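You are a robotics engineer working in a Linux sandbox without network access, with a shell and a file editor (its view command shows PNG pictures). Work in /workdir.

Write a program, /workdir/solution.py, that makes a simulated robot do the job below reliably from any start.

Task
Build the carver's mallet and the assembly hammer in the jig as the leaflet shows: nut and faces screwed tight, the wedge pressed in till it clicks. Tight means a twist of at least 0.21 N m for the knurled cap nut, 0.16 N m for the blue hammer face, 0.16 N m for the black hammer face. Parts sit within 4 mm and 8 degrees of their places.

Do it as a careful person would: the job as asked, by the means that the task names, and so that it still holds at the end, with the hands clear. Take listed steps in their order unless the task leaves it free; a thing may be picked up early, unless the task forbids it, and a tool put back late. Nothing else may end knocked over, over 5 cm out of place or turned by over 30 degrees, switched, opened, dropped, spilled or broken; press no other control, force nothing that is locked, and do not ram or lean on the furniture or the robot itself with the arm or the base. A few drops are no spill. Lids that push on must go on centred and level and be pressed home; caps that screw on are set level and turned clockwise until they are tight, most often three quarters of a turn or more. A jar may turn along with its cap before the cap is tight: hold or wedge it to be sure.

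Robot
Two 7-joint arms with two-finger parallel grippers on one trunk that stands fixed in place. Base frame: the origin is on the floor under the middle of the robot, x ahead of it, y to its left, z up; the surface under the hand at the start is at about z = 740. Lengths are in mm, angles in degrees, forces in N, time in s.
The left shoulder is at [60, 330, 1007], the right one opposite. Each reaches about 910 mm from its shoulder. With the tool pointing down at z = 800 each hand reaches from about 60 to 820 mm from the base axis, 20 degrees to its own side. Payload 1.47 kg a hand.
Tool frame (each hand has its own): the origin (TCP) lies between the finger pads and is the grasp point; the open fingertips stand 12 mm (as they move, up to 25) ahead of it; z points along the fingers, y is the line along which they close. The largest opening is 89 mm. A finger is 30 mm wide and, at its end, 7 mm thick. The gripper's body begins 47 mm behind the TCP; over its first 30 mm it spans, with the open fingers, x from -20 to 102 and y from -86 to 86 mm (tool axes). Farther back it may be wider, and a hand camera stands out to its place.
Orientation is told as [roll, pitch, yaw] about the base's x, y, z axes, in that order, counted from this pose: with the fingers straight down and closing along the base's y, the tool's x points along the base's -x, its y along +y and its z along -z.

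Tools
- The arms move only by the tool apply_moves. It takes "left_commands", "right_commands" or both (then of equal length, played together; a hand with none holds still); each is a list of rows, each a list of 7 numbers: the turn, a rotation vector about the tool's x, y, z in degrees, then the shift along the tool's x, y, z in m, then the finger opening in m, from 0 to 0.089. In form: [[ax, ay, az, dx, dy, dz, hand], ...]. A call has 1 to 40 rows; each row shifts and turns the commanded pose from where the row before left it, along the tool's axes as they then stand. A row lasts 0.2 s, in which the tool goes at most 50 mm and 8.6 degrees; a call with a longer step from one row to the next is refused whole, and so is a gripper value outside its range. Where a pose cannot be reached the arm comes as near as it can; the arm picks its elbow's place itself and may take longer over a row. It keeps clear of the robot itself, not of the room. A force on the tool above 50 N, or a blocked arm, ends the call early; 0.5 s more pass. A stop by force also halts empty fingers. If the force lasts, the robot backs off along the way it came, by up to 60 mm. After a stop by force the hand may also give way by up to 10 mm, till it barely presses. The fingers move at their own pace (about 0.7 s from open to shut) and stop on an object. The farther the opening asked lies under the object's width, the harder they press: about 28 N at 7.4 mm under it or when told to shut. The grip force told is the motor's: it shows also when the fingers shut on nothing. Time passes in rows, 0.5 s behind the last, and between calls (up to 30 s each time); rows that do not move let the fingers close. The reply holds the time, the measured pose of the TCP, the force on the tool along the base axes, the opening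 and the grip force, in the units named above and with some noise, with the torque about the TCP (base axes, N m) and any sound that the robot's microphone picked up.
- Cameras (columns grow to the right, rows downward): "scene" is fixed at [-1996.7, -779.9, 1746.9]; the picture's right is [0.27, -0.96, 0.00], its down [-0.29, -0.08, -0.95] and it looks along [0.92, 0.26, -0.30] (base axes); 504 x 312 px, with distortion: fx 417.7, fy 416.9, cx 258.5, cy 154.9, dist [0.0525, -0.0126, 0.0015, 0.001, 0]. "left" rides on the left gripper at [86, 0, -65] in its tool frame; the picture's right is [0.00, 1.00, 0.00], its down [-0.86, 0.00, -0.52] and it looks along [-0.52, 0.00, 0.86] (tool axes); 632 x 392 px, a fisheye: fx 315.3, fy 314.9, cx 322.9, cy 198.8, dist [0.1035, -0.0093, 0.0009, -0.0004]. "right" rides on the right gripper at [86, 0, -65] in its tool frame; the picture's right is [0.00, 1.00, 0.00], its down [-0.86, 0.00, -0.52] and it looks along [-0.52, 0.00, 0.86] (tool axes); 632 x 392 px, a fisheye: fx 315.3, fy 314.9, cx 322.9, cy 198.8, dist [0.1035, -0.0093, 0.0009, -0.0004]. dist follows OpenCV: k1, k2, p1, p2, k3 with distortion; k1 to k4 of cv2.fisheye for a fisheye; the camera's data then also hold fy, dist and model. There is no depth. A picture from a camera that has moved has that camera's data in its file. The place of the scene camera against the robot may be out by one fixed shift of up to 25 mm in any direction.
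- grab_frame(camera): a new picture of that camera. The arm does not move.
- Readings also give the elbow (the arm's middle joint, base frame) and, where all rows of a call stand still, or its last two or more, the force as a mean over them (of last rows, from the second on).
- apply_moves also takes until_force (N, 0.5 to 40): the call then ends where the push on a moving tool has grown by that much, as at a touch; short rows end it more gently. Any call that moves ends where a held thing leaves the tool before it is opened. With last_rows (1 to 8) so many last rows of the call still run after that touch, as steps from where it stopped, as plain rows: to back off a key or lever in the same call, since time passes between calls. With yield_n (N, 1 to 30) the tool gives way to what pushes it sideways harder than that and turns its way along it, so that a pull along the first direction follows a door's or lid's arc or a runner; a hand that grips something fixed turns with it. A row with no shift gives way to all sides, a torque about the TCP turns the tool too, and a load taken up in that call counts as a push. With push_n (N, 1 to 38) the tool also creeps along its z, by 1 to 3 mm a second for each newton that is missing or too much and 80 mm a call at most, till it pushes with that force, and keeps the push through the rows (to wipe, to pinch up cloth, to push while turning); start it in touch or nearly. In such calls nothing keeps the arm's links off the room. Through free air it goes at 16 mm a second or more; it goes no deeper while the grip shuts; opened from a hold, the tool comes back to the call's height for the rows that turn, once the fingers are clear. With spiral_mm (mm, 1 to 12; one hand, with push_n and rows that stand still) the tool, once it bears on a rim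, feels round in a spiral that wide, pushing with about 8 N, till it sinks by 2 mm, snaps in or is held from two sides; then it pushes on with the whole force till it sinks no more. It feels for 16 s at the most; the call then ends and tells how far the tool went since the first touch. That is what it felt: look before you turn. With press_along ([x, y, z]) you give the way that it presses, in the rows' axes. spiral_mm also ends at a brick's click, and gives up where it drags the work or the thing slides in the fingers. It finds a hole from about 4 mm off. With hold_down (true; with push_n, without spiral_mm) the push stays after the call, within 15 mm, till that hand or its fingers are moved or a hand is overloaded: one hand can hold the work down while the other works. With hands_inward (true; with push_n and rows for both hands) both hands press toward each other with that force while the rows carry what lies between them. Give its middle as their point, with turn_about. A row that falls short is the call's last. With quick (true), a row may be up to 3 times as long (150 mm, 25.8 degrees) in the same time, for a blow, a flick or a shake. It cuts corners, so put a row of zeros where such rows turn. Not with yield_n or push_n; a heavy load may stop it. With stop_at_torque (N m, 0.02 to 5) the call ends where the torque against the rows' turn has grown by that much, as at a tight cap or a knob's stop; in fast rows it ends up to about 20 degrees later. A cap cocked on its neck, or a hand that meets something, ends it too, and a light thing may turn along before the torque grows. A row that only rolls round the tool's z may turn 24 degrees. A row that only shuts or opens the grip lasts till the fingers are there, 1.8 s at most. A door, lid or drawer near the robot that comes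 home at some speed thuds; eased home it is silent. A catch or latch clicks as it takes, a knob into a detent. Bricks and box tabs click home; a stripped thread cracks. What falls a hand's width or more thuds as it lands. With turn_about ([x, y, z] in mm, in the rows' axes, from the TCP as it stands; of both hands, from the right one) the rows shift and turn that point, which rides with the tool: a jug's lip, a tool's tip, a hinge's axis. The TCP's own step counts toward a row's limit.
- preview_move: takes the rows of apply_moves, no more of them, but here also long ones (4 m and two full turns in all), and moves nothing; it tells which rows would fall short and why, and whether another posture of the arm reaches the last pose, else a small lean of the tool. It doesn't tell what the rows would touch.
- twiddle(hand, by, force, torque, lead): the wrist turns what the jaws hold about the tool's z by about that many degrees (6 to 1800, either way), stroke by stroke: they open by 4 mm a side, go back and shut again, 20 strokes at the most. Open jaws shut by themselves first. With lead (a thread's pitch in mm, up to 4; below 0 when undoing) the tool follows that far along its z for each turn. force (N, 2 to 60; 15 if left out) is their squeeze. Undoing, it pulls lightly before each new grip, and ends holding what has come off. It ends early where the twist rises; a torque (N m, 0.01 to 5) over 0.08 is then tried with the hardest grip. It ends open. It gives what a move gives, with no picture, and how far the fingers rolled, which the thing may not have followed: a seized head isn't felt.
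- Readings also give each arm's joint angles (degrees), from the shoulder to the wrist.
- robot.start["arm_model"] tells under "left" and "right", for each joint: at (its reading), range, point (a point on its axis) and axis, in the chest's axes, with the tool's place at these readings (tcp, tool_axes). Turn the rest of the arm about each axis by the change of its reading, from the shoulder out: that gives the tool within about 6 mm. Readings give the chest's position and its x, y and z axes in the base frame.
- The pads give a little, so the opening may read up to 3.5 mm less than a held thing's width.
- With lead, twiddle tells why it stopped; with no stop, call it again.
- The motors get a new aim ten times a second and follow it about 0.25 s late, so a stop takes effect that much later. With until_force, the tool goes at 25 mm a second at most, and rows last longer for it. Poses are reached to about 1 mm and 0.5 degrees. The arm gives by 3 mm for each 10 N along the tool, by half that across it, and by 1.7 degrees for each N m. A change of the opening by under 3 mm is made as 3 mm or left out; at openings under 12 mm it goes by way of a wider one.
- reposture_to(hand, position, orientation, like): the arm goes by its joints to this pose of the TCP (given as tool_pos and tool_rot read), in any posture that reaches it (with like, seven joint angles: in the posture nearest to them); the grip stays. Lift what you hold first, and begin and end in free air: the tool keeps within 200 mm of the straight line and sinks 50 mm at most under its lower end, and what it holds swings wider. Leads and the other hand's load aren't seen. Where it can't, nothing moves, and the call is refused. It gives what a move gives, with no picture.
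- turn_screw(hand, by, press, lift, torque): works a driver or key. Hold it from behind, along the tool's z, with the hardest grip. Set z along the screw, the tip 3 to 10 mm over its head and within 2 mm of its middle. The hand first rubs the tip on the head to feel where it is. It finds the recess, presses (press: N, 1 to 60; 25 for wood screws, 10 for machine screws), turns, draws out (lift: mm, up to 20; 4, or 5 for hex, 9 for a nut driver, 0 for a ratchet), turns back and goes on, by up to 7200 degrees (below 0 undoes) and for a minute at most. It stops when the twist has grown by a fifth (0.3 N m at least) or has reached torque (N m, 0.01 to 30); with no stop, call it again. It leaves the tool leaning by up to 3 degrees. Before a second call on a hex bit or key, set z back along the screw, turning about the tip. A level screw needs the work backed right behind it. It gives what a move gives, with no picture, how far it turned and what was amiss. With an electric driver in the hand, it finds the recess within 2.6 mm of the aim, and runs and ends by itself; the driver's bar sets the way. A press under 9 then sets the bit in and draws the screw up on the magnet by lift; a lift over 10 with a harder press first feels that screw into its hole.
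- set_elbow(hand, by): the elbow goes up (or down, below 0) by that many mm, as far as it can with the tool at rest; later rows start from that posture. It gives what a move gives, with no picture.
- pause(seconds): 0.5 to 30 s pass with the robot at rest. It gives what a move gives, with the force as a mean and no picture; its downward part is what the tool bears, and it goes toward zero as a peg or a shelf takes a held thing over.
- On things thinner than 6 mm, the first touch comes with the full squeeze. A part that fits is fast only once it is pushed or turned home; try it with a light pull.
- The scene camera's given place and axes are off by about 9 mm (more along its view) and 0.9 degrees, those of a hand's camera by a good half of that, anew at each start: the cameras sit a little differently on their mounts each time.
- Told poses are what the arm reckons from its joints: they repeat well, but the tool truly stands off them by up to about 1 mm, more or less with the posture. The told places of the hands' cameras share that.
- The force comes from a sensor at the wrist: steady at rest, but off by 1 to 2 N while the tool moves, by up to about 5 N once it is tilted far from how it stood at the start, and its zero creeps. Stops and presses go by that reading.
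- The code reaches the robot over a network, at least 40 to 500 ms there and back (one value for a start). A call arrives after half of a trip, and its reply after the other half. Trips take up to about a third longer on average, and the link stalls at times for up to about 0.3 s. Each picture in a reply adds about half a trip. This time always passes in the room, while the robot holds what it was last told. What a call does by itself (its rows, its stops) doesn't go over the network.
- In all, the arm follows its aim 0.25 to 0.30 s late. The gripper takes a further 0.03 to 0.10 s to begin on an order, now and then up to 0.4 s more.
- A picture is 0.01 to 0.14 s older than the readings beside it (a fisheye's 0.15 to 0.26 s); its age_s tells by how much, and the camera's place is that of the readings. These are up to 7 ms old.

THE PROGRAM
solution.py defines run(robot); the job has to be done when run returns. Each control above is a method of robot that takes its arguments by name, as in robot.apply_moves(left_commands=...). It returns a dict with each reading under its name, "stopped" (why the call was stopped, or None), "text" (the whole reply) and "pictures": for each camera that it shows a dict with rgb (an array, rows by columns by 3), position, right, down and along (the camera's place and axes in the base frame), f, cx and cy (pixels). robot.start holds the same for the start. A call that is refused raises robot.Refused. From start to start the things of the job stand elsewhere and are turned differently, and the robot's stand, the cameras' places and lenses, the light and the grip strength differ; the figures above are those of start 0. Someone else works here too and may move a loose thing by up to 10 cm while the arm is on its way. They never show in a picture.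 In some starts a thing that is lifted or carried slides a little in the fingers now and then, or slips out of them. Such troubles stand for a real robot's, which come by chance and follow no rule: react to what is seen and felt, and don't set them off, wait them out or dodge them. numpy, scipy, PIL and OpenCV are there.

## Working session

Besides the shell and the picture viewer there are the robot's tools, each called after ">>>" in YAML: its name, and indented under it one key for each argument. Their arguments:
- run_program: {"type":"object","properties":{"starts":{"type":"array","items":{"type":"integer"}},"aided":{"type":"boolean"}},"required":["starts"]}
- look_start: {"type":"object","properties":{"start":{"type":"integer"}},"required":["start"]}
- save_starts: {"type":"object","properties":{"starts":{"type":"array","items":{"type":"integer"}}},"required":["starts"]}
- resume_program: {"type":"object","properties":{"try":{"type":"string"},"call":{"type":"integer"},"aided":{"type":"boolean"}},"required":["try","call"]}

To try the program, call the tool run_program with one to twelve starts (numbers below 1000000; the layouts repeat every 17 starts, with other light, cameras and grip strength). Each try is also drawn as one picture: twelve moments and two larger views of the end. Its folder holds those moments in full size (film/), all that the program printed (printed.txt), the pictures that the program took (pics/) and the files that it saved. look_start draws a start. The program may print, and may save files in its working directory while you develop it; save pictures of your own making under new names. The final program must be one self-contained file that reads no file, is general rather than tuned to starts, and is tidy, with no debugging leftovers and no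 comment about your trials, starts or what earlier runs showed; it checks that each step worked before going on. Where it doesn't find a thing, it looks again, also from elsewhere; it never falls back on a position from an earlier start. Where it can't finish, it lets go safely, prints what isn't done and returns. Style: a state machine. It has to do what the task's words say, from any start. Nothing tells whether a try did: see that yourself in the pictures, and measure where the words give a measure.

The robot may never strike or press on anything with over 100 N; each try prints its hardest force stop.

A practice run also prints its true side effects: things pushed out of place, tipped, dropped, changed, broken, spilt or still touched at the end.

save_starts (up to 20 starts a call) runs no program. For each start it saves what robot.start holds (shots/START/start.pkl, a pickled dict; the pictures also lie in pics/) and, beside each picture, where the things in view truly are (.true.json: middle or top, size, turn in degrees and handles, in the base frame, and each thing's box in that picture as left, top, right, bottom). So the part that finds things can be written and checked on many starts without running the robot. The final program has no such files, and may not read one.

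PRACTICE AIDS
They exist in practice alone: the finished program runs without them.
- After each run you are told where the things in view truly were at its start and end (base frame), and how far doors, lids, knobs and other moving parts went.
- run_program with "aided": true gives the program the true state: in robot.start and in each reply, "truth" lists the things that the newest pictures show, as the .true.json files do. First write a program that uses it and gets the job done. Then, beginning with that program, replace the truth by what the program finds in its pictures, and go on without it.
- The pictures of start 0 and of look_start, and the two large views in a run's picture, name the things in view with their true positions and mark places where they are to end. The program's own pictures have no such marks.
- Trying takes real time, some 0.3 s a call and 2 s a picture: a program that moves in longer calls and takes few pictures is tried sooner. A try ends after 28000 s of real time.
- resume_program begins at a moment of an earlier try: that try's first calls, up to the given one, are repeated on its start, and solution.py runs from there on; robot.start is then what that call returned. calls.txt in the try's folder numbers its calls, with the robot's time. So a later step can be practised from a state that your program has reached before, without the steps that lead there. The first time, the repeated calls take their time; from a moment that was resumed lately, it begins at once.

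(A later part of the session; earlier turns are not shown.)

>>> run_program:
  starts: [134,135,136,137,138,139,140,141,142,143,144,145]
  aided: true

```text
start 134: the program ran to its end; ended at 387 s after 197 calls; force stops 0; side effects: none; picture: runs/033_start134/film.png
truly, at the start (base frame, mm): round mallet handle middle [535.0, 174.0, 770.0], turned -93.0 degrees; brass cone middle [712.0, 318.0, 747.0], turned 144.0 degrees; brown head ring middle [616.0, 366.0, 746.0], turned 108.0 degrees; cream head ring middle [705.0, 219.0, 749.0], turned 31.0 degrees; red head ring middle [601.0, 279.0, 745.0], turned -17.0 degrees; yellow head ring middle [699.0, 60.0, 749.0], turned 138.0 degrees; black head ring middle [514.0, 277.0, 745.0], turned 116.0 degrees; orange head ring middle [403.0, 293.0, 748.0], turned 132.0 degrees; brass disc middle [363.0, 147.0, 744.0], turned -28.0 degrees; oval hammer handle middle [554.0, -200.0, 767.0], turned -83.0 degrees; oval steel collar middle [389.0, 63.0, 746.0], turned -98.0 degrees; banded hammer head middle [517.0, -340.0, 762.0], turned 8.0 degrees; knurled cap nut middle [422.0, -67.0, 750.0], turned 135.0 degrees; red wedge middle [340.0, -281.0, 747.0], turned 64.0 degrees; blue hammer face middle [736.0, -260.0, 752.0], turned -179.0 degrees; black hammer face middle [595.0, -302.0, 752.0], turned -115.0 degrees
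truly, at the end (base frame, mm): round mallet handle middle [620.0, 70.0, 869.0], turned 152.0 degrees; brass cone middle [712.0, 318.0, 747.0], turned 144.0 degrees; brown head ring middle [616.0, 366.0, 746.0], turned 108.0 degrees; cream head ring middle [705.0, 219.0, 749.0], turned 31.0 degrees; red head ring middle [601.0, 279.0, 745.0], turned -17.0 degrees; yellow head ring middle [699.0, 60.0, 749.0], turned 138.0 degrees; black head ring middle [514.0, 277.0, 745.0], turned 116.0 degrees; orange head ring middle [403.0, 293.0, 748.0], turned 132.0 degrees; brass disc middle [363.0, 147.0, 744.0], turned -28.0 degrees; oval hammer handle middle [554.0, -200.0, 767.0], turned -83.0 degrees; oval steel collar middle [389.0, 63.0, 746.0], turned -98.0 degrees; banded hammer head middle [517.0, -340.0, 762.0], turned 8.0 degrees; knurled cap nut middle [620.0, 70.0, 986.0], turned 164.0 degrees; red wedge middle [340.0, -281.0, 747.0], turned 64.0 degrees; blue hammer face middle [736.0, -260.0, 752.0], turned -179.0 degrees; black hammer face middle [595.0, -302.0, 752.0], turned -115.0 degrees
Both tools are built.

start 135: the program ran to its end; ended at 813 s after 414 calls; force stops 0; side effects: none; picture: runs/033_start135/film.png
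truly, at the start (base frame, mm): round mallet handle middle [444.0, 178.0, 770.0], turned -80.0 degrees; brass cone middle [529.0, 346.0, 747.0], turned 35.0 degrees; brown head ring middle [502.0, 447.0, 746.0], turned -46.0 degrees; cream head ring middle [595.0, 260.0, 749.0], turned -96.0 degrees; red head ring middle [387.0, 372.0, 745.0], turned 11.0 degrees; yellow head ring middle [308.0, 387.0, 749.0], turned 93.0 degrees; black head ring middle [358.0, 478.0, 745.0], turned 152.0 degrees; orange head ring middle [378.0, 265.0, 748.0], turned -97.0 degrees; brass disc middle [335.0, 3.0, 744.0], turned -98.0 degrees; oval hammer handle middle [455.0, -194.0, 767.0], turned -88.0 degrees; oval steel collar middle [361.0, -83.0, 746.0], turned -38.0 degrees; banded hammer head middle [484.0, -308.0, 762.0], turned 31.0 degrees; knurled cap nut middle [640.0, 183.0, 750.0], turned -178.0 degrees; red wedge middle [651.0, -401.0, 747.0], turned 121.0 degrees; blue hammer face middle [485.0, -426.0, 752.0], turned 89.0 degrees; black hammer face middle [583.0, -318.0, 752.0], turned -115.0 degrees
truly, at the end (base frame, mm): round mallet handle middle [444.0, 178.0, 770.0], turned -80.0 degrees; brass cone middle [529.0, 346.0, 747.0], turned 35.0 degrees; brown head ring middle [502.0, 447.0, 746.0], turned -46.0 degrees; cream head ring middle [595.0, 260.0, 749.0], turned -96.0 degrees; red head ring middle [387.0, 372.0, 745.0], turned 11.0 degrees; yellow head ring middle [308.0, 387.0, 749.0], turned 93.0 degrees; black head ring middle [358.0, 478.0, 745.0], turned 152.0 degrees; orange head ring middle [378.0, 265.0, 748.0], turned -97.0 degrees; brass disc middle [335.0, 3.0, 744.0], turned -98.0 degrees; oval hammer handle middle [475.0, -70.0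, 870.0], turned -90.0 degrees; oval steel collar middle [475.0, -70.0, 938.0], turned 88.0 degrees; banded hammer head middle [475.0, -70.0, 966.0], turned 176.0 degrees; knurled cap nut middle [640.0, 183.0, 750.0], turned -178.0 degrees; red wedge middle [475.0, -70.0, 986.0], turned 89.0 degrees; blue hammer face middle [475.0, -127.0, 966.0], turned -180.0 degrees; black hammer face middle [474.0, -14.0, 966.0], turned 0.0 degrees
Setback: the right arm was stopped on its way: stopped in row 18 (right hand): the held thing left the tool; the commanded pose is now the measured one.

start 136: the program ran to its end; ended at 491 s after 235 calls; force stops 0; side effects: hammer black is still touched; picture: runs/033_start136/film.png
truly, at the start (base frame, mm): round mallet handle middle [575.0, 132.0, 770.0], turned -84.0 degrees; brass cone middle [655.0, 281.0, 747.0], turned -17.0 degrees; brown head ring middle [472.0, 303.0, 746.0], turned 63.0 degrees; cream head ring middle [747.0, 55.0, 749.0], turned -97.0 degrees; red head ring middle [555.0, 351.0, 745.0], turned -122.0 degrees; yellow head ring middle [818.0, -15.0, 749.0], turned -93.0 degrees; black head ring middle [560.0, 265.0, 745.0], turned -100.0 degrees; orange head ring middle [455.0, -34.0, 748.0], turned -78.0 degrees; brass disc middle [422.0, 165.0, 744.0], turned -103.0 degrees; oval hammer handle middle [607.0, -241.0, 767.0], turned -93.0 degrees; oval steel collar middle [459.0, -139.0, 746.0], turned -64.0 degrees; banded hammer head middle [590.0, -367.0, 762.0], turned 3.0 degrees; knurled cap nut middle [439.0, -232.0, 750.0], turned -155.0 degrees; red wedge middle [679.0, -450.0, 747.0], turned -144.0 degrees; blue hammer face middle [804.0, -273.0, 752.0],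 turned -109.0 degrees; black hammer face middle [673.0, -358.0, 752.0], turned -87.0 degrees
truly, at the end (base frame, mm): round mallet handle middle [575.0, 132.0, 770.0], turned -84.0 degrees; brass cone middle [655.0, 281.0, 747.0], turned -17.0 degrees; brown head ring middle [472.0, 303.0, 746.0], turned 63.0 degrees; cream head ring middle [747.0, 55.0, 749.0], turned -97.0 degrees; red head ring middle [555.0, 351.0, 745.0], turned -122.0 degrees; yellow head ring middle [818.0, -15.0, 749.0], turned -93.0 degrees; black head ring middle [560.0, 265.0, 745.0], turned -100.0 degrees; orange head ring middle [455.0, -34.0, 748.0], turned -78.0 degrees; brass disc middle [422.0, 165.0, 744.0], turned -103.0 degrees; oval hammer handle middle [575.0, -120.0, 870.0], turned -91.0 degrees; oval steel collar middle [575.0, -120.0, 938.0], turned 88.0 degrees; banded hammer head middle [574.0, -119.0, 966.0], turned 173.0 degrees; knurled cap nut middle [439.0, -232.0, 750.0], turned -155.0 degrees; red wedge middle [575.0, -120.0, 986.0], turned 87.0 degrees; blue hammer face middle [804.0, -273.0, 752.0], turned -109.0 degrees; black hammer face middle [577.0, -21.0, 970.0], turned 178.0 degrees
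Setback: the thread of the black face has not caught.
EXC h
  File "scipy/sparse/csgraph/_shortest_path.pyx", line 1263, in scipy.sparse.csgraph._shortest_path.johnson
scipy.sparse.csgraph._shortest_path.NegativeCycleError: Negative cycle detected on node 0

start 137: the program ran to its end; ended at 775 s after 422 calls; force stops 0; side effects: none; picture: runs/033_start137/film.png
truly, at the start (base frame, mm): round mallet handle middle [488.0, 25.0, 770.0], turned -94.0 degrees; brass cone middle [356.0, 304.0, 747.0], turned -122.0 degrees; brown head ring middle [353.0, 229.0, 746.0], turned 8.0 degrees; cream head ring middle [671.0, 96.0, 749.0], turned 150.0 degrees; red head ring middle [317.0, -2.0, 745.0], turned -108.0 degrees; yellow head ring middle [715.0, -85.0, 749.0], turned -133.0 degrees; black head ring middle [475.0, 227.0, 745.0], turned -149.0 degrees; orange head ring middle [423.0, 124.0, 748.0], turned -62.0 degrees; brass disc middle [533.0, 105.0, 744.0], turned -72.0 degrees; oval hammer handle middle [526.0, -362.0, 767.0], turned -90.0 degrees; oval steel collar middle [354.0, -302.0, 746.0], turned 69.0 degrees; banded hammer head middle [466.0, -465.0, 762.0], turned 26.0 degrees; knurled cap nut middle [345.0, 149.0, 750.0], turned 120.0 degrees; red wedge middle [373.0, -129.0, 747.0], turned -11.0 degrees; blue hammer face middle [557.0, -598.0, 752.0], turned -174.0 degrees; black hammer face middle [623.0, -443.0, 752.0], turned -62.0 degrees
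truly, at the end (base frame, mm): round mallet handle middle [488.0, 25.0, 770.0], turned -94.0 degrees; brass cone middle [356.0, 304.0, 747.0], turned -122.0 degrees; brown head ring middle [353.0, 229.0, 746.0], turned 8.0 degrees; cream head ring middle [671.0, 96.0, 749.0], turned 150.0 degrees; red head ring middle [317.0, -2.0, 745.0], turned -108.0 degrees; yellow head ring middle [715.0, -85.0, 749.0], turned -133.0 degrees; black head ring middle [475.0, 227.0, 745.0], turned -149.0 degrees; orange head ring middle [423.0, 124.0, 748.0], turned -62.0 degrees; brass disc middle [533.0, 105.0, 744.0], turned -72.0 degrees; oval hammer handle middle [475.0, -220.0, 870.0], turned 92.0 degrees; banded hammer head middle [475.0, -220.0, 966.0], turned 176.0 degrees; knurled cap nut middle [345.0, 149.0, 750.0], turned 120.0 degrees; red wedge middle [475.0, -220.0, 986.0], turned 90.0 degrees; blue hammer face middle [475.0, -276.0, 966.0], turned -180.0 degrees; black hammer face middle [475.0, -164.0, 966.0], turned -180.0 degrees; slotted block middle [370.0, -450.0, 752.0], turned -90.0 degrees
Setback: the thread of the blue face has not caught.
Both tools are built.

start 138: the program ran to its end; ended at 448 s after 236 calls; force stops 0; side effects: none; picture: runs/033_start138/film.png
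truly, at the start (base frame, mm): round mallet handle middle [589.0, 70.0, 770.0], turned -91.0 degrees; brass cone middle [426.0, 125.0, 747.0], turned -73.0 degrees; brown head ring middle [648.0, 256.0, 746.0], turned 54.0 degrees; cream head ring middle [643.0, 147.0, 749.0], turned 114.0 degrees; red head ring middle [435.0, 244.0, 745.0], turned 136.0 degrees; yellow head ring middle [823.0, -40.0, 749.0], turned -145.0 degrees; black head ring middle [473.0, 340.0, 745.0], turned -93.0 degrees; orange head ring middle [543.0, 249.0, 748.0], turned -167.0 degrees; brass disc middle [429.0, -30.0, 744.0], turned 125.0 degrees; oval hammer handle middle [516.0, -275.0, 767.0], turned -86.0 degrees; oval steel collar middle [424.0, -179.0, 746.0], turned 129.0 degrees; banded hammer head middle [563.0, -422.0, 762.0], turned 42.0 degrees; knurled cap nut middle [794.0, -118.0, 750.0], turned -165.0 degrees; red wedge middle [672.0, -518.0, 747.0], turned -109.0 degrees; blue hammer face middle [869.0, -235.0, 752.0], turned -49.0 degrees; black hammer face middle [676.0, -291.0, 752.0], turned -94.0 degrees
truly, at the end (base frame, mm): round mallet handle middle [670.0, -30.0, 869.0], turned -80.0 degrees; brass cone middle [426.0, 125.0, 747.0], turned -73.0 degrees; brown head ring middle [648.0, 256.0, 746.0], turned 54.0 degrees; cream head ring middle [643.0, 147.0, 749.0], turned 114.0 degrees; red head ring middle [435.0, 244.0, 745.0], turned 136.0 degrees; yellow head ring middle [823.0, -40.0, 749.0], turned -145.0 degrees; black head ring middle [473.0, 340.0, 745.0], turned -93.0 degrees; orange head ring middle [543.0, 249.0, 748.0], turned -167.0 degrees; brass disc middle [429.0, -30.0, 744.0], turned 125.0 degrees; oval hammer handle middle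 [516.0, -275.0, 767.0], turned -86.0 degrees; oval steel collar middle [424.0, -179.0, 746.0], turned 129.0 degrees; banded hammer head middle [563.0, -422.0, 762.0], turned 42.0 degrees; knurled cap nut middle [670.0, -30.0, 986.0], turned -161.0 degrees; red wedge middle [672.0, -518.0, 747.0], turned -109.0 degrees; blue hammer face middle [869.0, -235.0, 752.0], turned -49.0 degrees; black hammer face middle [676.0, -291.0, 752.0], turned -94.0 degrees
Both tools are built.

start 139: the program ran to its end; ended at 843 s after 465 calls; force stops 0; side effects: none; picture: runs/033_start139/film.png
truly, at the start (base frame, mm): round mallet handle middle [528.0, 186.0, 770.0], turned -85.0 degrees; brass cone middle [463.0, 471.0, 747.0], turned -102.0 degrees; brown head ring middle [636.0, 318.0, 746.0], turned -3.0 degrees; cream head ring middle [740.0, 354.0, 749.0], turned 68.0 degrees; red head ring middle [687.0, 490.0, 745.0], turned -147.0 degrees; yellow head ring middle [552.0, 376.0, 749.0], turned -16.0 degrees; black head ring middle [711.0, 186.0, 745.0], turned -80.0 degrees; orange head ring middle [477.0, 289.0, 748.0], turned -73.0 degrees; brass disc middle [402.0, 86.0, 744.0], turned -17.0 degrees; oval hammer handle middle [625.0, -182.0, 767.0], turned -103.0 degrees; oval steel collar middle [471.0, 72.0, 746.0], turned -121.0 degrees; banded hammer head middle [565.0, -338.0, 762.0], turned 21.0 degrees; knurled cap nut middle [438.0, -72.0, 750.0], turned -59.0 degrees; red wedge middle [462.0, -206.0, 747.0], turned -14.0 degrees; blue hammer face middle [815.0, -129.0, 752.0], turned 21.0 degrees; black hammer face middle [793.0, -213.0, 752.0], turned -121.0 degrees
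truly, at the end (base frame, mm): round mallet handle middle [528.0, 186.0, 770.0], turned -85.0 degrees; brass cone middle [463.0, 471.0, 747.0], turned -102.0 degrees; brown head ring middle [636.0, 318.0, 746.0], turned -3.0 degrees; cream head ring middle [740.0, 354.0, 749.0], turned 68.0 degrees; red head ring middle [687.0, 490.0, 745.0], turned -147.0 degrees; yellow head ring middle [552.0, 376.0, 749.0], turned -16.0 degrees; black head ring middle [711.0, 186.0, 745.0], turned -80.0 degrees; orange head ring middle [477.0, 289.0, 748.0], turned -73.0 degrees; brass disc middle [402.0, 86.0, 744.0], turned -17.0 degrees; oval hammer handle middle [575.0, -70.0, 870.0], turned -88.0 degrees; oval steel collar middle [575.0, -71.0, 938.0], turned -89.0 degrees; banded hammer head middle [574.0, -71.0, 966.0], turned -167.0 degrees; knurled cap nut middle [438.0, -72.0, 750.0], turned -59.0 degrees; red wedge middle [575.0, -70.0, 986.0], turned 93.0 degrees; blue hammer face middle [574.0, -127.0, 966.0], turned 180.0 degrees; black hammer face middle [575.0, -15.0, 966.0], turned -179.0 degrees
Setback: the black face is not where it was.
Setback: the thread of the blue face has not caught.

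start 140: the program ran to its end; ended at 800 s after 442 calls; force stops 0; side effects: none; picture: runs/033_start140/film.png
truly, at the start (base frame, mm): round mallet handle middle [523.0, 180.0, 770.0], turned -91.0 degrees; brass cone middle [463.0, 363.0, 747.0], turned -113.0 degrees; brown head ring middle [362.0, 159.0, 746.0], turned 15.0 degrees; cream head ring middle [559.0, 506.0, 749.0], turned -112.0 degrees; red head ring middle [688.0, 197.0, 745.0], turned 68.0 degrees; yellow head ring middle [574.0, 289.0, 749.0], turned 59.0 degrees; black head ring middle [736.0, -8.0, 745.0], turned -11.0 degrees; orange head ring middle [347.0, 281.0, 748.0], turned -4.0 degrees; brass disc middle [372.0, 11.0, 744.0], turned -16.0 degrees; oval hammer handle middle [552.0, -185.0, 767.0], turned -81.0 degrees; oval steel collar middle [388.0, -87.0, 746.0], turned -135.0 degrees; banded hammer head middle [521.0, -367.0, 762.0], turned 12.0 degrees; knurled cap nut middle [421.0, 75.0, 750.0], turned 94.0 degrees; red wedge middle [717.0, -117.0, 747.0], turned 115.0 degrees; blue hammer face middle [424.0, -398.0, 752.0], turned -132.0 degrees; black hammer face middle [743.0, -282.0, 752.0], turned -128.0 degrees
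truly, at the end (base frame, mm): round mallet handle middle [523.0, 180.0, 770.0], turned -91.0 degrees; brass cone middle [463.0, 363.0, 747.0], turned -113.0 degrees; brown head ring middle [362.0, 159.0, 746.0], turned 15.0 degrees; cream head ring middle [559.0, 506.0, 749.0], turned -112.0 degrees; red head ring middle [688.0, 197.0, 745.0], turned 68.0 degrees; yellow head ring middle [574.0, 289.0, 749.0], turned 59.0 degrees; black head ring middle [736.0, -8.0, 745.0], turned -11.0 degrees; orange head ring middle [347.0, 281.0, 748.0], turned -4.0 degrees; brass disc middle [372.0, 11.0, 744.0], turned -16.0 degrees; oval hammer handle middle [525.0, -71.0, 870.0], turned -89.0 degrees; banded hammer head middle [525.0, -71.0, 966.0], turned -180.0 degrees; knurled cap nut middle [421.0, 75.0, 750.0], turned 94.0 degrees; red wedge middle [525.0, -71.0, 986.0], turned 89.0 degrees; blue hammer face middle [525.0, -127.0, 966.0], turned 0.0 degrees; black hammer face middle [525.0, -14.0, 966.0], turned 0.0 degrees; slotted block middle [420.0, -300.0, 752.0], turned -90.0 degrees
Setback: the thread of the blue face has not caught.
Both tools are built.

start 141: the program ran to its end; ended at 477 s after 273 calls; force stops 0; side effects: hammer black is still touched; picture: runs/033_start141/film.png
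truly, at the start (base frame, mm): round mallet handle middle [481.0, 111.0, 770.0], turned -80.0 degrees; brass cone middle [397.0, 439.0, 747.0], turned 175.0 degrees; brown head ring middle [578.0, 392.0, 746.0], turned -138.0 degrees; cream head ring middle [680.0, 358.0, 749.0], turned -54.0 degrees; red head ring middle [353.0, 305.0, 745.0], turned -33.0 degrees; yellow head ring middle [505.0, 216.0, 749.0], turned -103.0 degrees; black head ring middle [526.0, 312.0, 745.0], turned -3.0 degrees; orange head ring middle [443.0, 350.0, 748.0], turned 8.0 degrees; brass disc middle [658.0, 125.0, 744.0], turned 78.0 degrees; oval hammer handle middle [648.0, -236.0, 767.0], turned -92.0 degrees; oval steel collar middle [793.0, -58.0, 746.0], turned -50.0 degrees; banded hammer head middle [504.0, -374.0, 762.0], turned 42.0 degrees; knurled cap nut middle [368.0, 227.0, 750.0], turned -74.0 degrees; red wedge middle [619.0, -403.0, 747.0], turned 145.0 degrees; blue hammer face middle [697.0, -412.0, 752.0], turned 127.0 degrees; black hammer face middle [585.0, -322.0, 752.0], turned -91.0 degrees
truly, at the end (base frame, mm): round mallet handle middle [481.0, 111.0, 770.0], turned -80.0 degrees; brass cone middle [397.0, 439.0, 747.0], turned 175.0 degrees; brown head ring middle [578.0, 392.0, 746.0], turned -138.0 degrees; red head ring middle [353.0, 305.0, 745.0], turned -33.0 degrees; yellow head ring middle [505.0, 216.0, 749.0], turned -103.0 degrees; black head ring middle [526.0, 312.0, 745.0], turned -3.0 degrees; orange head ring middle [443.0, 350.0, 748.0], turned 8.0 degrees; brass disc middle [658.0, 125.0, 744.0], turned 78.0 degrees; oval hammer handle middle [525.0, -120.0, 870.0], turned -90.0 degrees; oval steel collar middle [525.0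, -120.0, 938.0], turned -93.0 degrees; banded hammer head middle [525.0, -120.0, 966.0], turned -171.0 degrees; knurled cap nut middle [368.0, 227.0, 750.0], turned -74.0 degrees; red wedge middle [525.0, -120.0, 986.0], turned 87.0 degrees; blue hammer face middle [697.0, -412.0, 752.0], turned 127.0 degrees; black hammer face middle [515.0, -23.0, 965.0], turned -178.0 degrees; mallet rest middle [467.0, 106.0, 754.0], turned -80.0 degrees
Setback: the thread of the black face has not caught.
EXC h
  File "scipy/sparse/csgraph/_shortest_path.pyx", line 1263, in scipy.sparse.csgraph._shortest_path.johnson
scipy.sparse.csgraph._shortest_path.NegativeCycleError: Negative cycle detected on node 0

start 142: the program ran to its end; ended at 440 s after 244 calls; force stops 0; side effects: hammer black is still touched; picture: runs/033_start142/film.png
truly, at the start (base frame, mm): round mallet handle middle [527.0, 228.0, 770.0], turned -88.0 degrees; brass cone middle [546.0, 299.0, 747.0], turned -17.0 degrees; brown head ring middle [582.0, 419.0, 746.0], turned 160.0 degrees; cream head ring middle [428.0, 408.0, 749.0], turned 2.0 degrees; red head ring middle [427.0, 320.0, 745.0], turned 176.0 degrees; yellow head ring middle [711.0, 87.0, 749.0], turned -3.0 degrees; black head ring middle [741.0, 185.0, 745.0], turned -27.0 degrees; orange head ring middle [672.0, 440.0, 748.0], turned -168.0 degrees; brass disc middle [365.0, 128.0, 744.0], turned -8.0 degrees; oval hammer handle middle [586.0, -147.0, 767.0], turned -93.0 degrees; oval steel collar middle [406.0, -82.0, 746.0], turned 33.0 degrees; banded hammer head middle [531.0, -279.0, 762.0], turned 43.0 degrees; knurled cap nut middle [417.0, 50.0, 750.0], turned -44.0 degrees; red wedge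 middle [430.0, -151.0, 747.0], turned -97.0 degrees; blue hammer face middle [604.0, -412.0, 752.0], turned 86.0 degrees; black hammer face middle [650.0, -267.0, 752.0], turned -114.0 degrees
truly, at the end (base frame, mm): round mallet handle middle [527.0, 228.0, 770.0], turned -88.0 degrees; brass cone middle [546.0, 299.0, 747.0], turned -17.0 degrees; brown head ring middle [582.0, 419.0, 746.0], turned 160.0 degrees; cream head ring middle [428.0, 408.0, 749.0], turned 2.0 degrees; red head ring middle [427.0, 320.0, 745.0], turned 176.0 degrees; yellow head ring middle [711.0, 87.0, 749.0], turned -3.0 degrees; black head ring middle [741.0, 185.0, 745.0], turned -27.0 degrees; orange head ring middle [672.0, 440.0, 748.0], turned -168.0 degrees; brass disc middle [365.0, 128.0, 744.0], turned -8.0 degrees; oval hammer handle middle [525.0, -19.0, 870.0], turned -91.0 degrees; oval steel collar middle [525.0, -19.0, 938.0], turned 89.0 degrees; banded hammer head middle [525.0, -20.0, 966.0], turned 25.0 degrees; knurled cap nut middle [417.0, 50.0, 750.0], turned -44.0 degrees; red wedge middle [525.0, -19.0, 986.0], turned 89.0 degrees; blue hammer face middle [604.0, -412.0, 752.0], turned 86.0 degrees; black hammer face middle [526.0, 77.0, 968.0], turned 1.0 degrees
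Setback: the thread of the black face has not caught.
EXC h
  File "scipy/sparse/csgraph/_shortest_path.pyx", line 1263, in scipy.sparse.csgraph._shortest_path.johnson
scipy.sparse.csgraph._shortest_path.NegativeCycleError: Negative cycle detected on node 0

start 143: the program ran to its end; ended at 489 s after 259 calls; force stops 0; side effects: none; picture: runs/033_start143/film.png
truly, at the start (base frame, mm): round mallet handle middle [384.0, 129.0, 770.0], turned -87.0 degrees; brass cone middle [332.0, 268.0, 747.0], turned 164.0 degrees; brown head ring middle [364.0, 453.0, 746.0], turned 4.0 degrees; cream head ring middle [672.0, 32.0, 749.0], turned -109.0 degrees; red head ring middle [256.0, 263.0, 745.0], turned -110.0 degrees; yellow head ring middle [620.0, 118.0, 749.0], turned 158.0 degrees; black head ring middle [457.0, 239.0, 745.0], turned -74.0 degrees; orange head ring middle [535.0, 356.0, 748.0], turned -15.0 degrees; brass disc middle [321.0, 46.0, 744.0], turned 77.0 degrees; oval hammer handle middle [433.0, -214.0, 767.0], turned -92.0 degrees; oval steel collar middle [277.0, -276.0, 746.0], turned 22.0 degrees; banded hammer head middle [437.0, -359.0, 762.0], turned 30.0 degrees; knurled cap nut middle [314.0, -40.0, 750.0], turned -115.0 degrees; red wedge middle [358.0, -290.0, 747.0], turned 59.0 degrees; blue hammer face middle [532.0, -470.0, 752.0], turned 96.0 degrees; black hammer face middle [564.0, -280.0, 752.0], turned -90.0 degrees
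truly, at the end (base frame, mm): round mallet handle middle [520.0, 20.0, 869.0], turned 126.0 degrees; brass cone middle [332.0, 268.0, 747.0], turned 164.0 degrees; brown head ring middle [364.0, 453.0, 746.0], turned 4.0 degrees; cream head ring middle [672.0, 32.0, 749.0], turned -109.0 degrees; red head ring middle [256.0, 263.0, 745.0], turned -110.0 degrees; yellow head ring middle [620.0, 118.0, 749.0], turned 158.0 degrees; black head ring middle [457.0, 239.0, 745.0], turned -74.0 degrees; orange head ring middle [535.0, 356.0, 748.0], turned -15.0 degrees; brass disc middle [321.0, 46.0, 744.0], turned 77.0 degrees; oval hammer handle middle [433.0, -214.0, 767.0], turned -92.0 degrees; oval steel collar middle [277.0, -276.0, 746.0], turned 22.0 degrees; banded hammer head middle [437.0, -359.0, 762.0], turned 30.0 degrees; knurled cap nut middle [458.0, -22.0, 762.0], turned -3.0 degrees; red wedge middle [358.0, -290.0, 747.0], turned 59.0 degrees; blue hammer face middle [532.0, -470.0, 752.0], turned 96.0 degrees; black hammer face middle [564.0, -280.0, 752.0], turned -90.0 degrees
Setback: the left arm was stopped on its way: stopped in row 18 (left hand): the held thing left the tool; the commanded pose is now the measured one.
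Setback: the thread of the cap nut has not caught.
Setback: the cap nut is not in the fingers.

start 144: the program ran to its end; ended at 817 s after 367 calls; force stops 0; side effects: none; picture: runs/033_start144/film.png
truly, at the start (base frame, mm): round mallet handle middle [552.0, 78.0, 770.0], turned -97.0 degrees; brass cone middle [501.0, 421.0, 747.0], turned -69.0 degrees; brown head ring middle [751.0, 321.0, 746.0], turned 20.0 degrees; cream head ring middle [773.0, 1.0, 749.0], turned -85.0 degrees; red head ring middle [471.0, 193.0, 745.0], turned -109.0 degrees; yellow head ring middle [776.0, -142.0, 749.0], turned -66.0 degrees; black head ring middle [595.0, 239.0, 745.0], turned -131.0 degrees; orange head ring middle [747.0, 133.0, 748.0], turned -18.0 degrees; brass disc middle [463.0, -16.0, 744.0], turned -29.0 degrees; oval hammer handle middle [540.0, -274.0, 767.0], turned -102.0 degrees; oval steel collar middle [447.0, -186.0, 746.0], turned 148.0 degrees; banded hammer head middle [554.0, -402.0, 762.0], turned 24.0 degrees; knurled cap nut middle [468.0, -95.0, 750.0], turned 98.0 degrees; red wedge middle [653.0, -572.0, 747.0], turned 121.0 degrees; blue hammer face middle [686.0, -474.0, 752.0], turned 83.0 degrees; black hammer face middle [706.0, -391.0, 752.0], turned -102.0 degrees
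truly, at the end (base frame, mm): round mallet handle middle [552.0, 78.0, 770.0], turned -97.0 degrees; brass cone middle [501.0, 421.0, 747.0], turned -69.0 degrees; brown head ring middle [751.0, 321.0, 746.0], turned 20.0 degrees; cream head ring middle [773.0, 1.0, 749.0], turned -85.0 degrees; red head ring middle [471.0, 193.0, 745.0], turned -109.0 degrees; yellow head ring middle [776.0, -142.0, 749.0], turned -66.0 degrees; black head ring middle [595.0, 239.0, 745.0], turned -131.0 degrees; orange head ring middle [747.0, 133.0, 748.0], turned -18.0 degrees; brass disc middle [463.0, -16.0, 744.0], turned -29.0 degrees; oval hammer handle middle [575.0, -170.0, 870.0], turned -90.0 degrees; oval steel collar middle [575.0, -171.0, 938.0], turned -94.0 degrees; banded hammer head middle [575.0, -171.0, 966.0], turned 179.0 degrees; knurled cap nut middle [468.0, -95.0, 750.0], turned 98.0 degrees; red wedge middle [575.0, -170.0, 986.0], turned 91.0 degrees; blue hammer face middle [575.0, -227.0, 966.0], turned -180.0 degrees; black hammer face middle [574.0, -114.0, 966.0], turned 0.0 degrees

start 145: the program ran to its end; ended at 398 s after 216 calls; force stops 0; side effects: none; picture: runs/033_start145/film.png
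truly, at the start (base frame, mm): round mallet handle middle [473.0, 140.0, 770.0], turned -87.0 degrees; brass cone middle [346.0, 17.0, 747.0], turned -146.0 degrees; brown head ring middle [320.0, 266.0, 746.0], turned -117.0 degrees; cream head ring middle [643.0, 172.0, 749.0], turned 128.0 degrees; red head ring middle [468.0, 374.0, 745.0], turned -149.0 degrees; yellow head ring middle [555.0, 216.0, 749.0], turned -90.0 degrees; black head ring middle [569.0, 301.0, 745.0], turned -32.0 degrees; orange head ring middle [453.0, 233.0, 748.0], turned 34.0 degrees; brass disc middle [311.0, 118.0, 744.0], turned -172.0 degrees; oval hammer handle middle [431.0, -225.0, 767.0], turned -80.0 degrees; oval steel collar middle [669.0, -132.0, 746.0], turned -102.0 degrees; banded hammer head middle [458.0, -370.0, 762.0], turned 23.0 degrees; knurled cap nut middle [348.0, -85.0, 750.0], turned 108.0 degrees; red wedge middle [472.0, -489.0, 747.0], turned -134.0 degrees; blue hammer face middle [721.0, -373.0, 752.0], turned -153.0 degrees; black hammer face middle [664.0, -269.0, 752.0], turned -93.0 degrees
truly, at the end (base frame, mm): round mallet handle middle [570.0, 20.0, 869.0], turned 127.0 degrees; brass cone middle [346.0, 17.0, 747.0], turned -146.0 degrees; brown head ring middle [320.0, 266.0, 746.0], turned -117.0 degrees; cream head ring middle [643.0, 172.0, 749.0], turned 128.0 degrees; red head ring middle [468.0, 374.0, 745.0], turned -149.0 degrees; yellow head ring middle [555.0, 216.0, 749.0], turned -90.0 degrees; black head ring middle [569.0, 301.0, 745.0], turned -32.0 degrees; orange head ring middle [453.0, 233.0, 748.0], turned 34.0 degrees; brass disc middle [311.0, 118.0, 744.0], turned -172.0 degrees; oval hammer handle middle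 [431.0, -225.0, 767.0], turned -80.0 degrees; oval steel collar middle [669.0, -132.0, 746.0], turned -102.0 degrees; banded hammer head middle [458.0, -370.0, 762.0], turned 23.0 degrees; knurled cap nut middle [570.0, 20.0, 986.0], turned -76.0 degrees; red wedge middle [472.0, -489.0, 747.0], turned -134.0 degrees; blue hammer face middle [721.0, -373.0, 752.0], turned -153.0 degrees; black hammer face middle [664.0, -269.0, 752.0], turned -93.0 degrees
Both tools are built.
```

```bash
cd /workdir; grep -n "def risks" -A14 src/40_room.py; for d in runs/033_start*; do echo "--- $d"; grep -E "INJECT|caught|sank at|spiral|left to go" $d/log.txt | sed -n '/INJECT/,$p' | sed -E 's/ +/ /g; s/stops so far.*//; s/ M \[[^]]*\] o [0-9.]+ [0-9.]+//; s/the (left|right) tool went since the first touch://; s/stopped in row . \((left|right) hand\)://; s/; the commanded.*//; s/.*spiral_mm.: 7, .push_n.: (....)[0-9]*\}/SPIRAL \1/; s/# //' | cut -c1-150; done
```

```text
72:    def risks(self, points):
73-        """How bad a fall from these points would be: from high up, and near the table's edge or beyond it."""
74-        sides = ConvexHull(self.inner[:, :2]).equations
75-        outside = np.max(points[:, :2] @ sides[:, :2].T + sides[:, 2], axis=1)
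76-        return (points[:, 2] - self.table) / 200 * (1 + np.exp(np.minimum(outside, 150) / 40))
77-
78-
--- runs/033_start134
 INJECT [4.07 1.22 0. ]
 left to go [-0.95 -0.24 11.87]
 caught at [-1.5 -0.67 5.77] [-0.63 -0.37 -0.02]
--- runs/033_start135
 INJECT [-0.66 4.03 0. ]
 left to go [-0.14 -2.67 2.16]
 caught at [-2.25 -3.1 -4.54] [-1.42 0.85 -0.04]
 INJECT [4.12 0.29 0. ]
 left to go [ 0.19 -1.22 1.62]
 caught at [-0.21 -1.87 -4.18] [-3.75 -0.5 -0.01]
--- runs/033_start136
 INJECT [-1.18 4.6 0. ]
 left to go [-1.54 -0.71 6.36]
 caught at [-1.96 -3.47 0.36] [ 0.84 -4.47 0. ]
SPIRAL 4.98 [576.3, -47.8, 968.7] F [0.8, 4.6, -2.4]  [3.4, -3.6, -3.1]
 caught at [-1. -3.35 -3.13] [ 0.21 -2.99 -0.5 ]
 SETBACK the thread of the black face has not caught
--- runs/033_start137
 INJECT [-3.59 -2.02 0. ]
 left to go [-0.85 -0.25 6.79]
 caught at [-0.53 0.88 -3.31] [2.41 3.95 0.03]
 INJECT [ 4.48 -0.86 0. ]
 left to go [ 0.35 -1.07 6.97]
 caught at [ 0.98 -0.94 2.87] [-0.68 -1.57 0.02]
SPIRAL 3.89 [477.6, -290.9, 968.3] F [0.1, -0.1, -0.4]  [-1.1, 5.6, 0.5]  it sank and bears again, or is held from two sides
 sank at -1.465 0.998 -2.333
 caught at [0.23 0.2 0.9 ] [ 0.42 1.14 -0.08]
 SETBACK the thread of the blue face has not caught
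 left to go [ 0.84 -0.35 1.08]
 caught at [ 1.91 -0.62 -4.22] [1.28 1.23 0.06]
--- runs/033_start138
 INJECT [-4.06 1.69 0. ]
 left to go [-0.24 -1.17 12.7 ]
 caught at [-0.27 -0.6 10.4 ] [ 0.94 0.04 -0.04]
SPIRAL 3.49 [671.5, -28.9, 1016.5] F [0.0, -1.8, 1.2]  [4.4, 0.7, -3.9]
 caught at [ 4.69 -1.41 6.01] [ 0.03 -0.94 0.02]
--- runs/033_start139
 INJECT [ 4.12 -1.79 0. ]
 left to go [-2.46 -0.74 5.79]
 caught at [-5.14 1.29 -1.91] [-2.59 2.09 0.01]
 INJECT [4.47 0.6 0. ]
 left to go [ 2.31 -0.93 5.4 ]
 caught at [ 2.35 -1.82 2. ] [-0.63 -0.1 -0. ]
SPIRAL 4.59 [574.6, -142.6, 967.9] F [-0.9, -0.4, -1.2]  [-4.2, 2.5, 0.2]  it sank and bears again, or is held from two sides
 sank at -3.919 0.889 -1.699
 caught at [ 0.39 -0.3 0.7 ] [-1.04 -0.21 -0.03]
 SETBACK the thread of the blue face has not caught
 left to go [ 1.5 -0.3 -0.09]
 caught at [ 1.09 -0.57 -1.99] [1.73 1.2 0.04]
--- runs/033_start140
 INJECT [1.54 3.57 0. ]
 left to go [-1.89 -0.78 5.71]
 caught at [-3.47 -3.17 -1.39] [-0.71 -3.18 0.03]
 INJECT [ 4.76 -0.02 0. ]
 left to go [1.77 0. 5.84]
 caught at [ 2.44 -1.88 1.95] [-0.58 -1.4 0.01]
SPIRAL 5.29 [527.1, -141.4, 967.3] F [-0.5, -1.2, 0.1]  [-2.3, 5.9, 1.0]  it sank and bears again, or is held from two sides
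 sank at -2.802 0.206 -3.464
 caught at [ 0.35 -0.13 1.1 ] [ 0.29 0.52 -0.04]
 SETBACK the thread of the blue face has not caught
 left to go [ 1.35 -0.17 0.06]
 caught at [ 2. -0.54 -4.84] [-1.19 1.15 0.03]
--- runs/033_start141
 INJECT [3.29 1.93 0. ]
 left to go [-1.67 -0.84 6.07]
 caught at [-2.22 -2.87 2.17] [-0.66 -2.46 -0.13]
SPIRAL 4.00 [514.7, -44.0, 966.0] F [-0.9, 3.4, 1.4] left hand out of reach, approached as far as the arm can: row 3 (row 3: joint 2, 7 at its end (1 
 sank at 4.646 2.633 1.97
 caught at [-0.04 -0.05 1.97] [-0.25 2.05 -0.16]
 SETBACK the thread of the black face has not caught
--- runs/033_start142
 INJECT [0.43 4.29 0. ]
 left to go [-1.79 -0.23 5.98]
 caught at [-1.33 -1.81 1.38] [ 1.71 -0.17 -0.03]
SPIRAL 4.69 [525.6, 49.7, 966.9] F [0.4, 0.7, 0.1]  [2.3, -5.7, -3.5]  it sank and bears again, or is held from two sides
 sank at -1.946 -3.491 -4.32
 caught at [-0.64 0.08 1.1 ] [ 0.36 -0.02 -0.64]
 SETBACK the thread of the black face has not caught
--- runs/033_start143
 INJECT [-3.68 1.38 0. ]
 left to go [-0.61 -0.56 12.11]
 caught at [-0.28 -1.02 9.81] [0.1 0.63 0.02]
SPIRAL 3.49 [510.6, 20.9, 1017.6] F [5.7, -0.2, 2.4] left hand out of reach, approached as far as the arm can: row 3 (row 3: the arm is stretched; sho
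 sank at -0.557 5.692 8.438
 caught at [-2.05 1.92 9.22] [-0.13 -0.77 -0.01]
 SETBACK the thread of the cap nut has not caught
--- runs/033_start144
 INJECT [3.53 1.84 0. ]
 left to go [-0.88 -0.81 6.08]
 caught at [-5.35 -1.89 -2.22] [-3.61 -1.2 0.04]
 INJECT [3.86 1.43 0. ]
 left to go [-0.66 -1.65 1.51]
 caught at [-0.17 -1.93 -3.39] [-0.96 2.16 0.04]
--- runs/033_start145
 INJECT [2.02 3.49 0. ]
 left to go [-0.38 -1.57 12.57]
 caught at [-1.41 -1.76 10.08] [ 0.96 -0.48 0.01]
SPIRAL 4.50 [570.5, 18.9, 1011.8] F [1.3, 2.0, 3.2]  [1.7, -6.5, -3.9]
 caught at [-4.3 -4.43 6.37] [ 2.4 0.24 -0.13]
```

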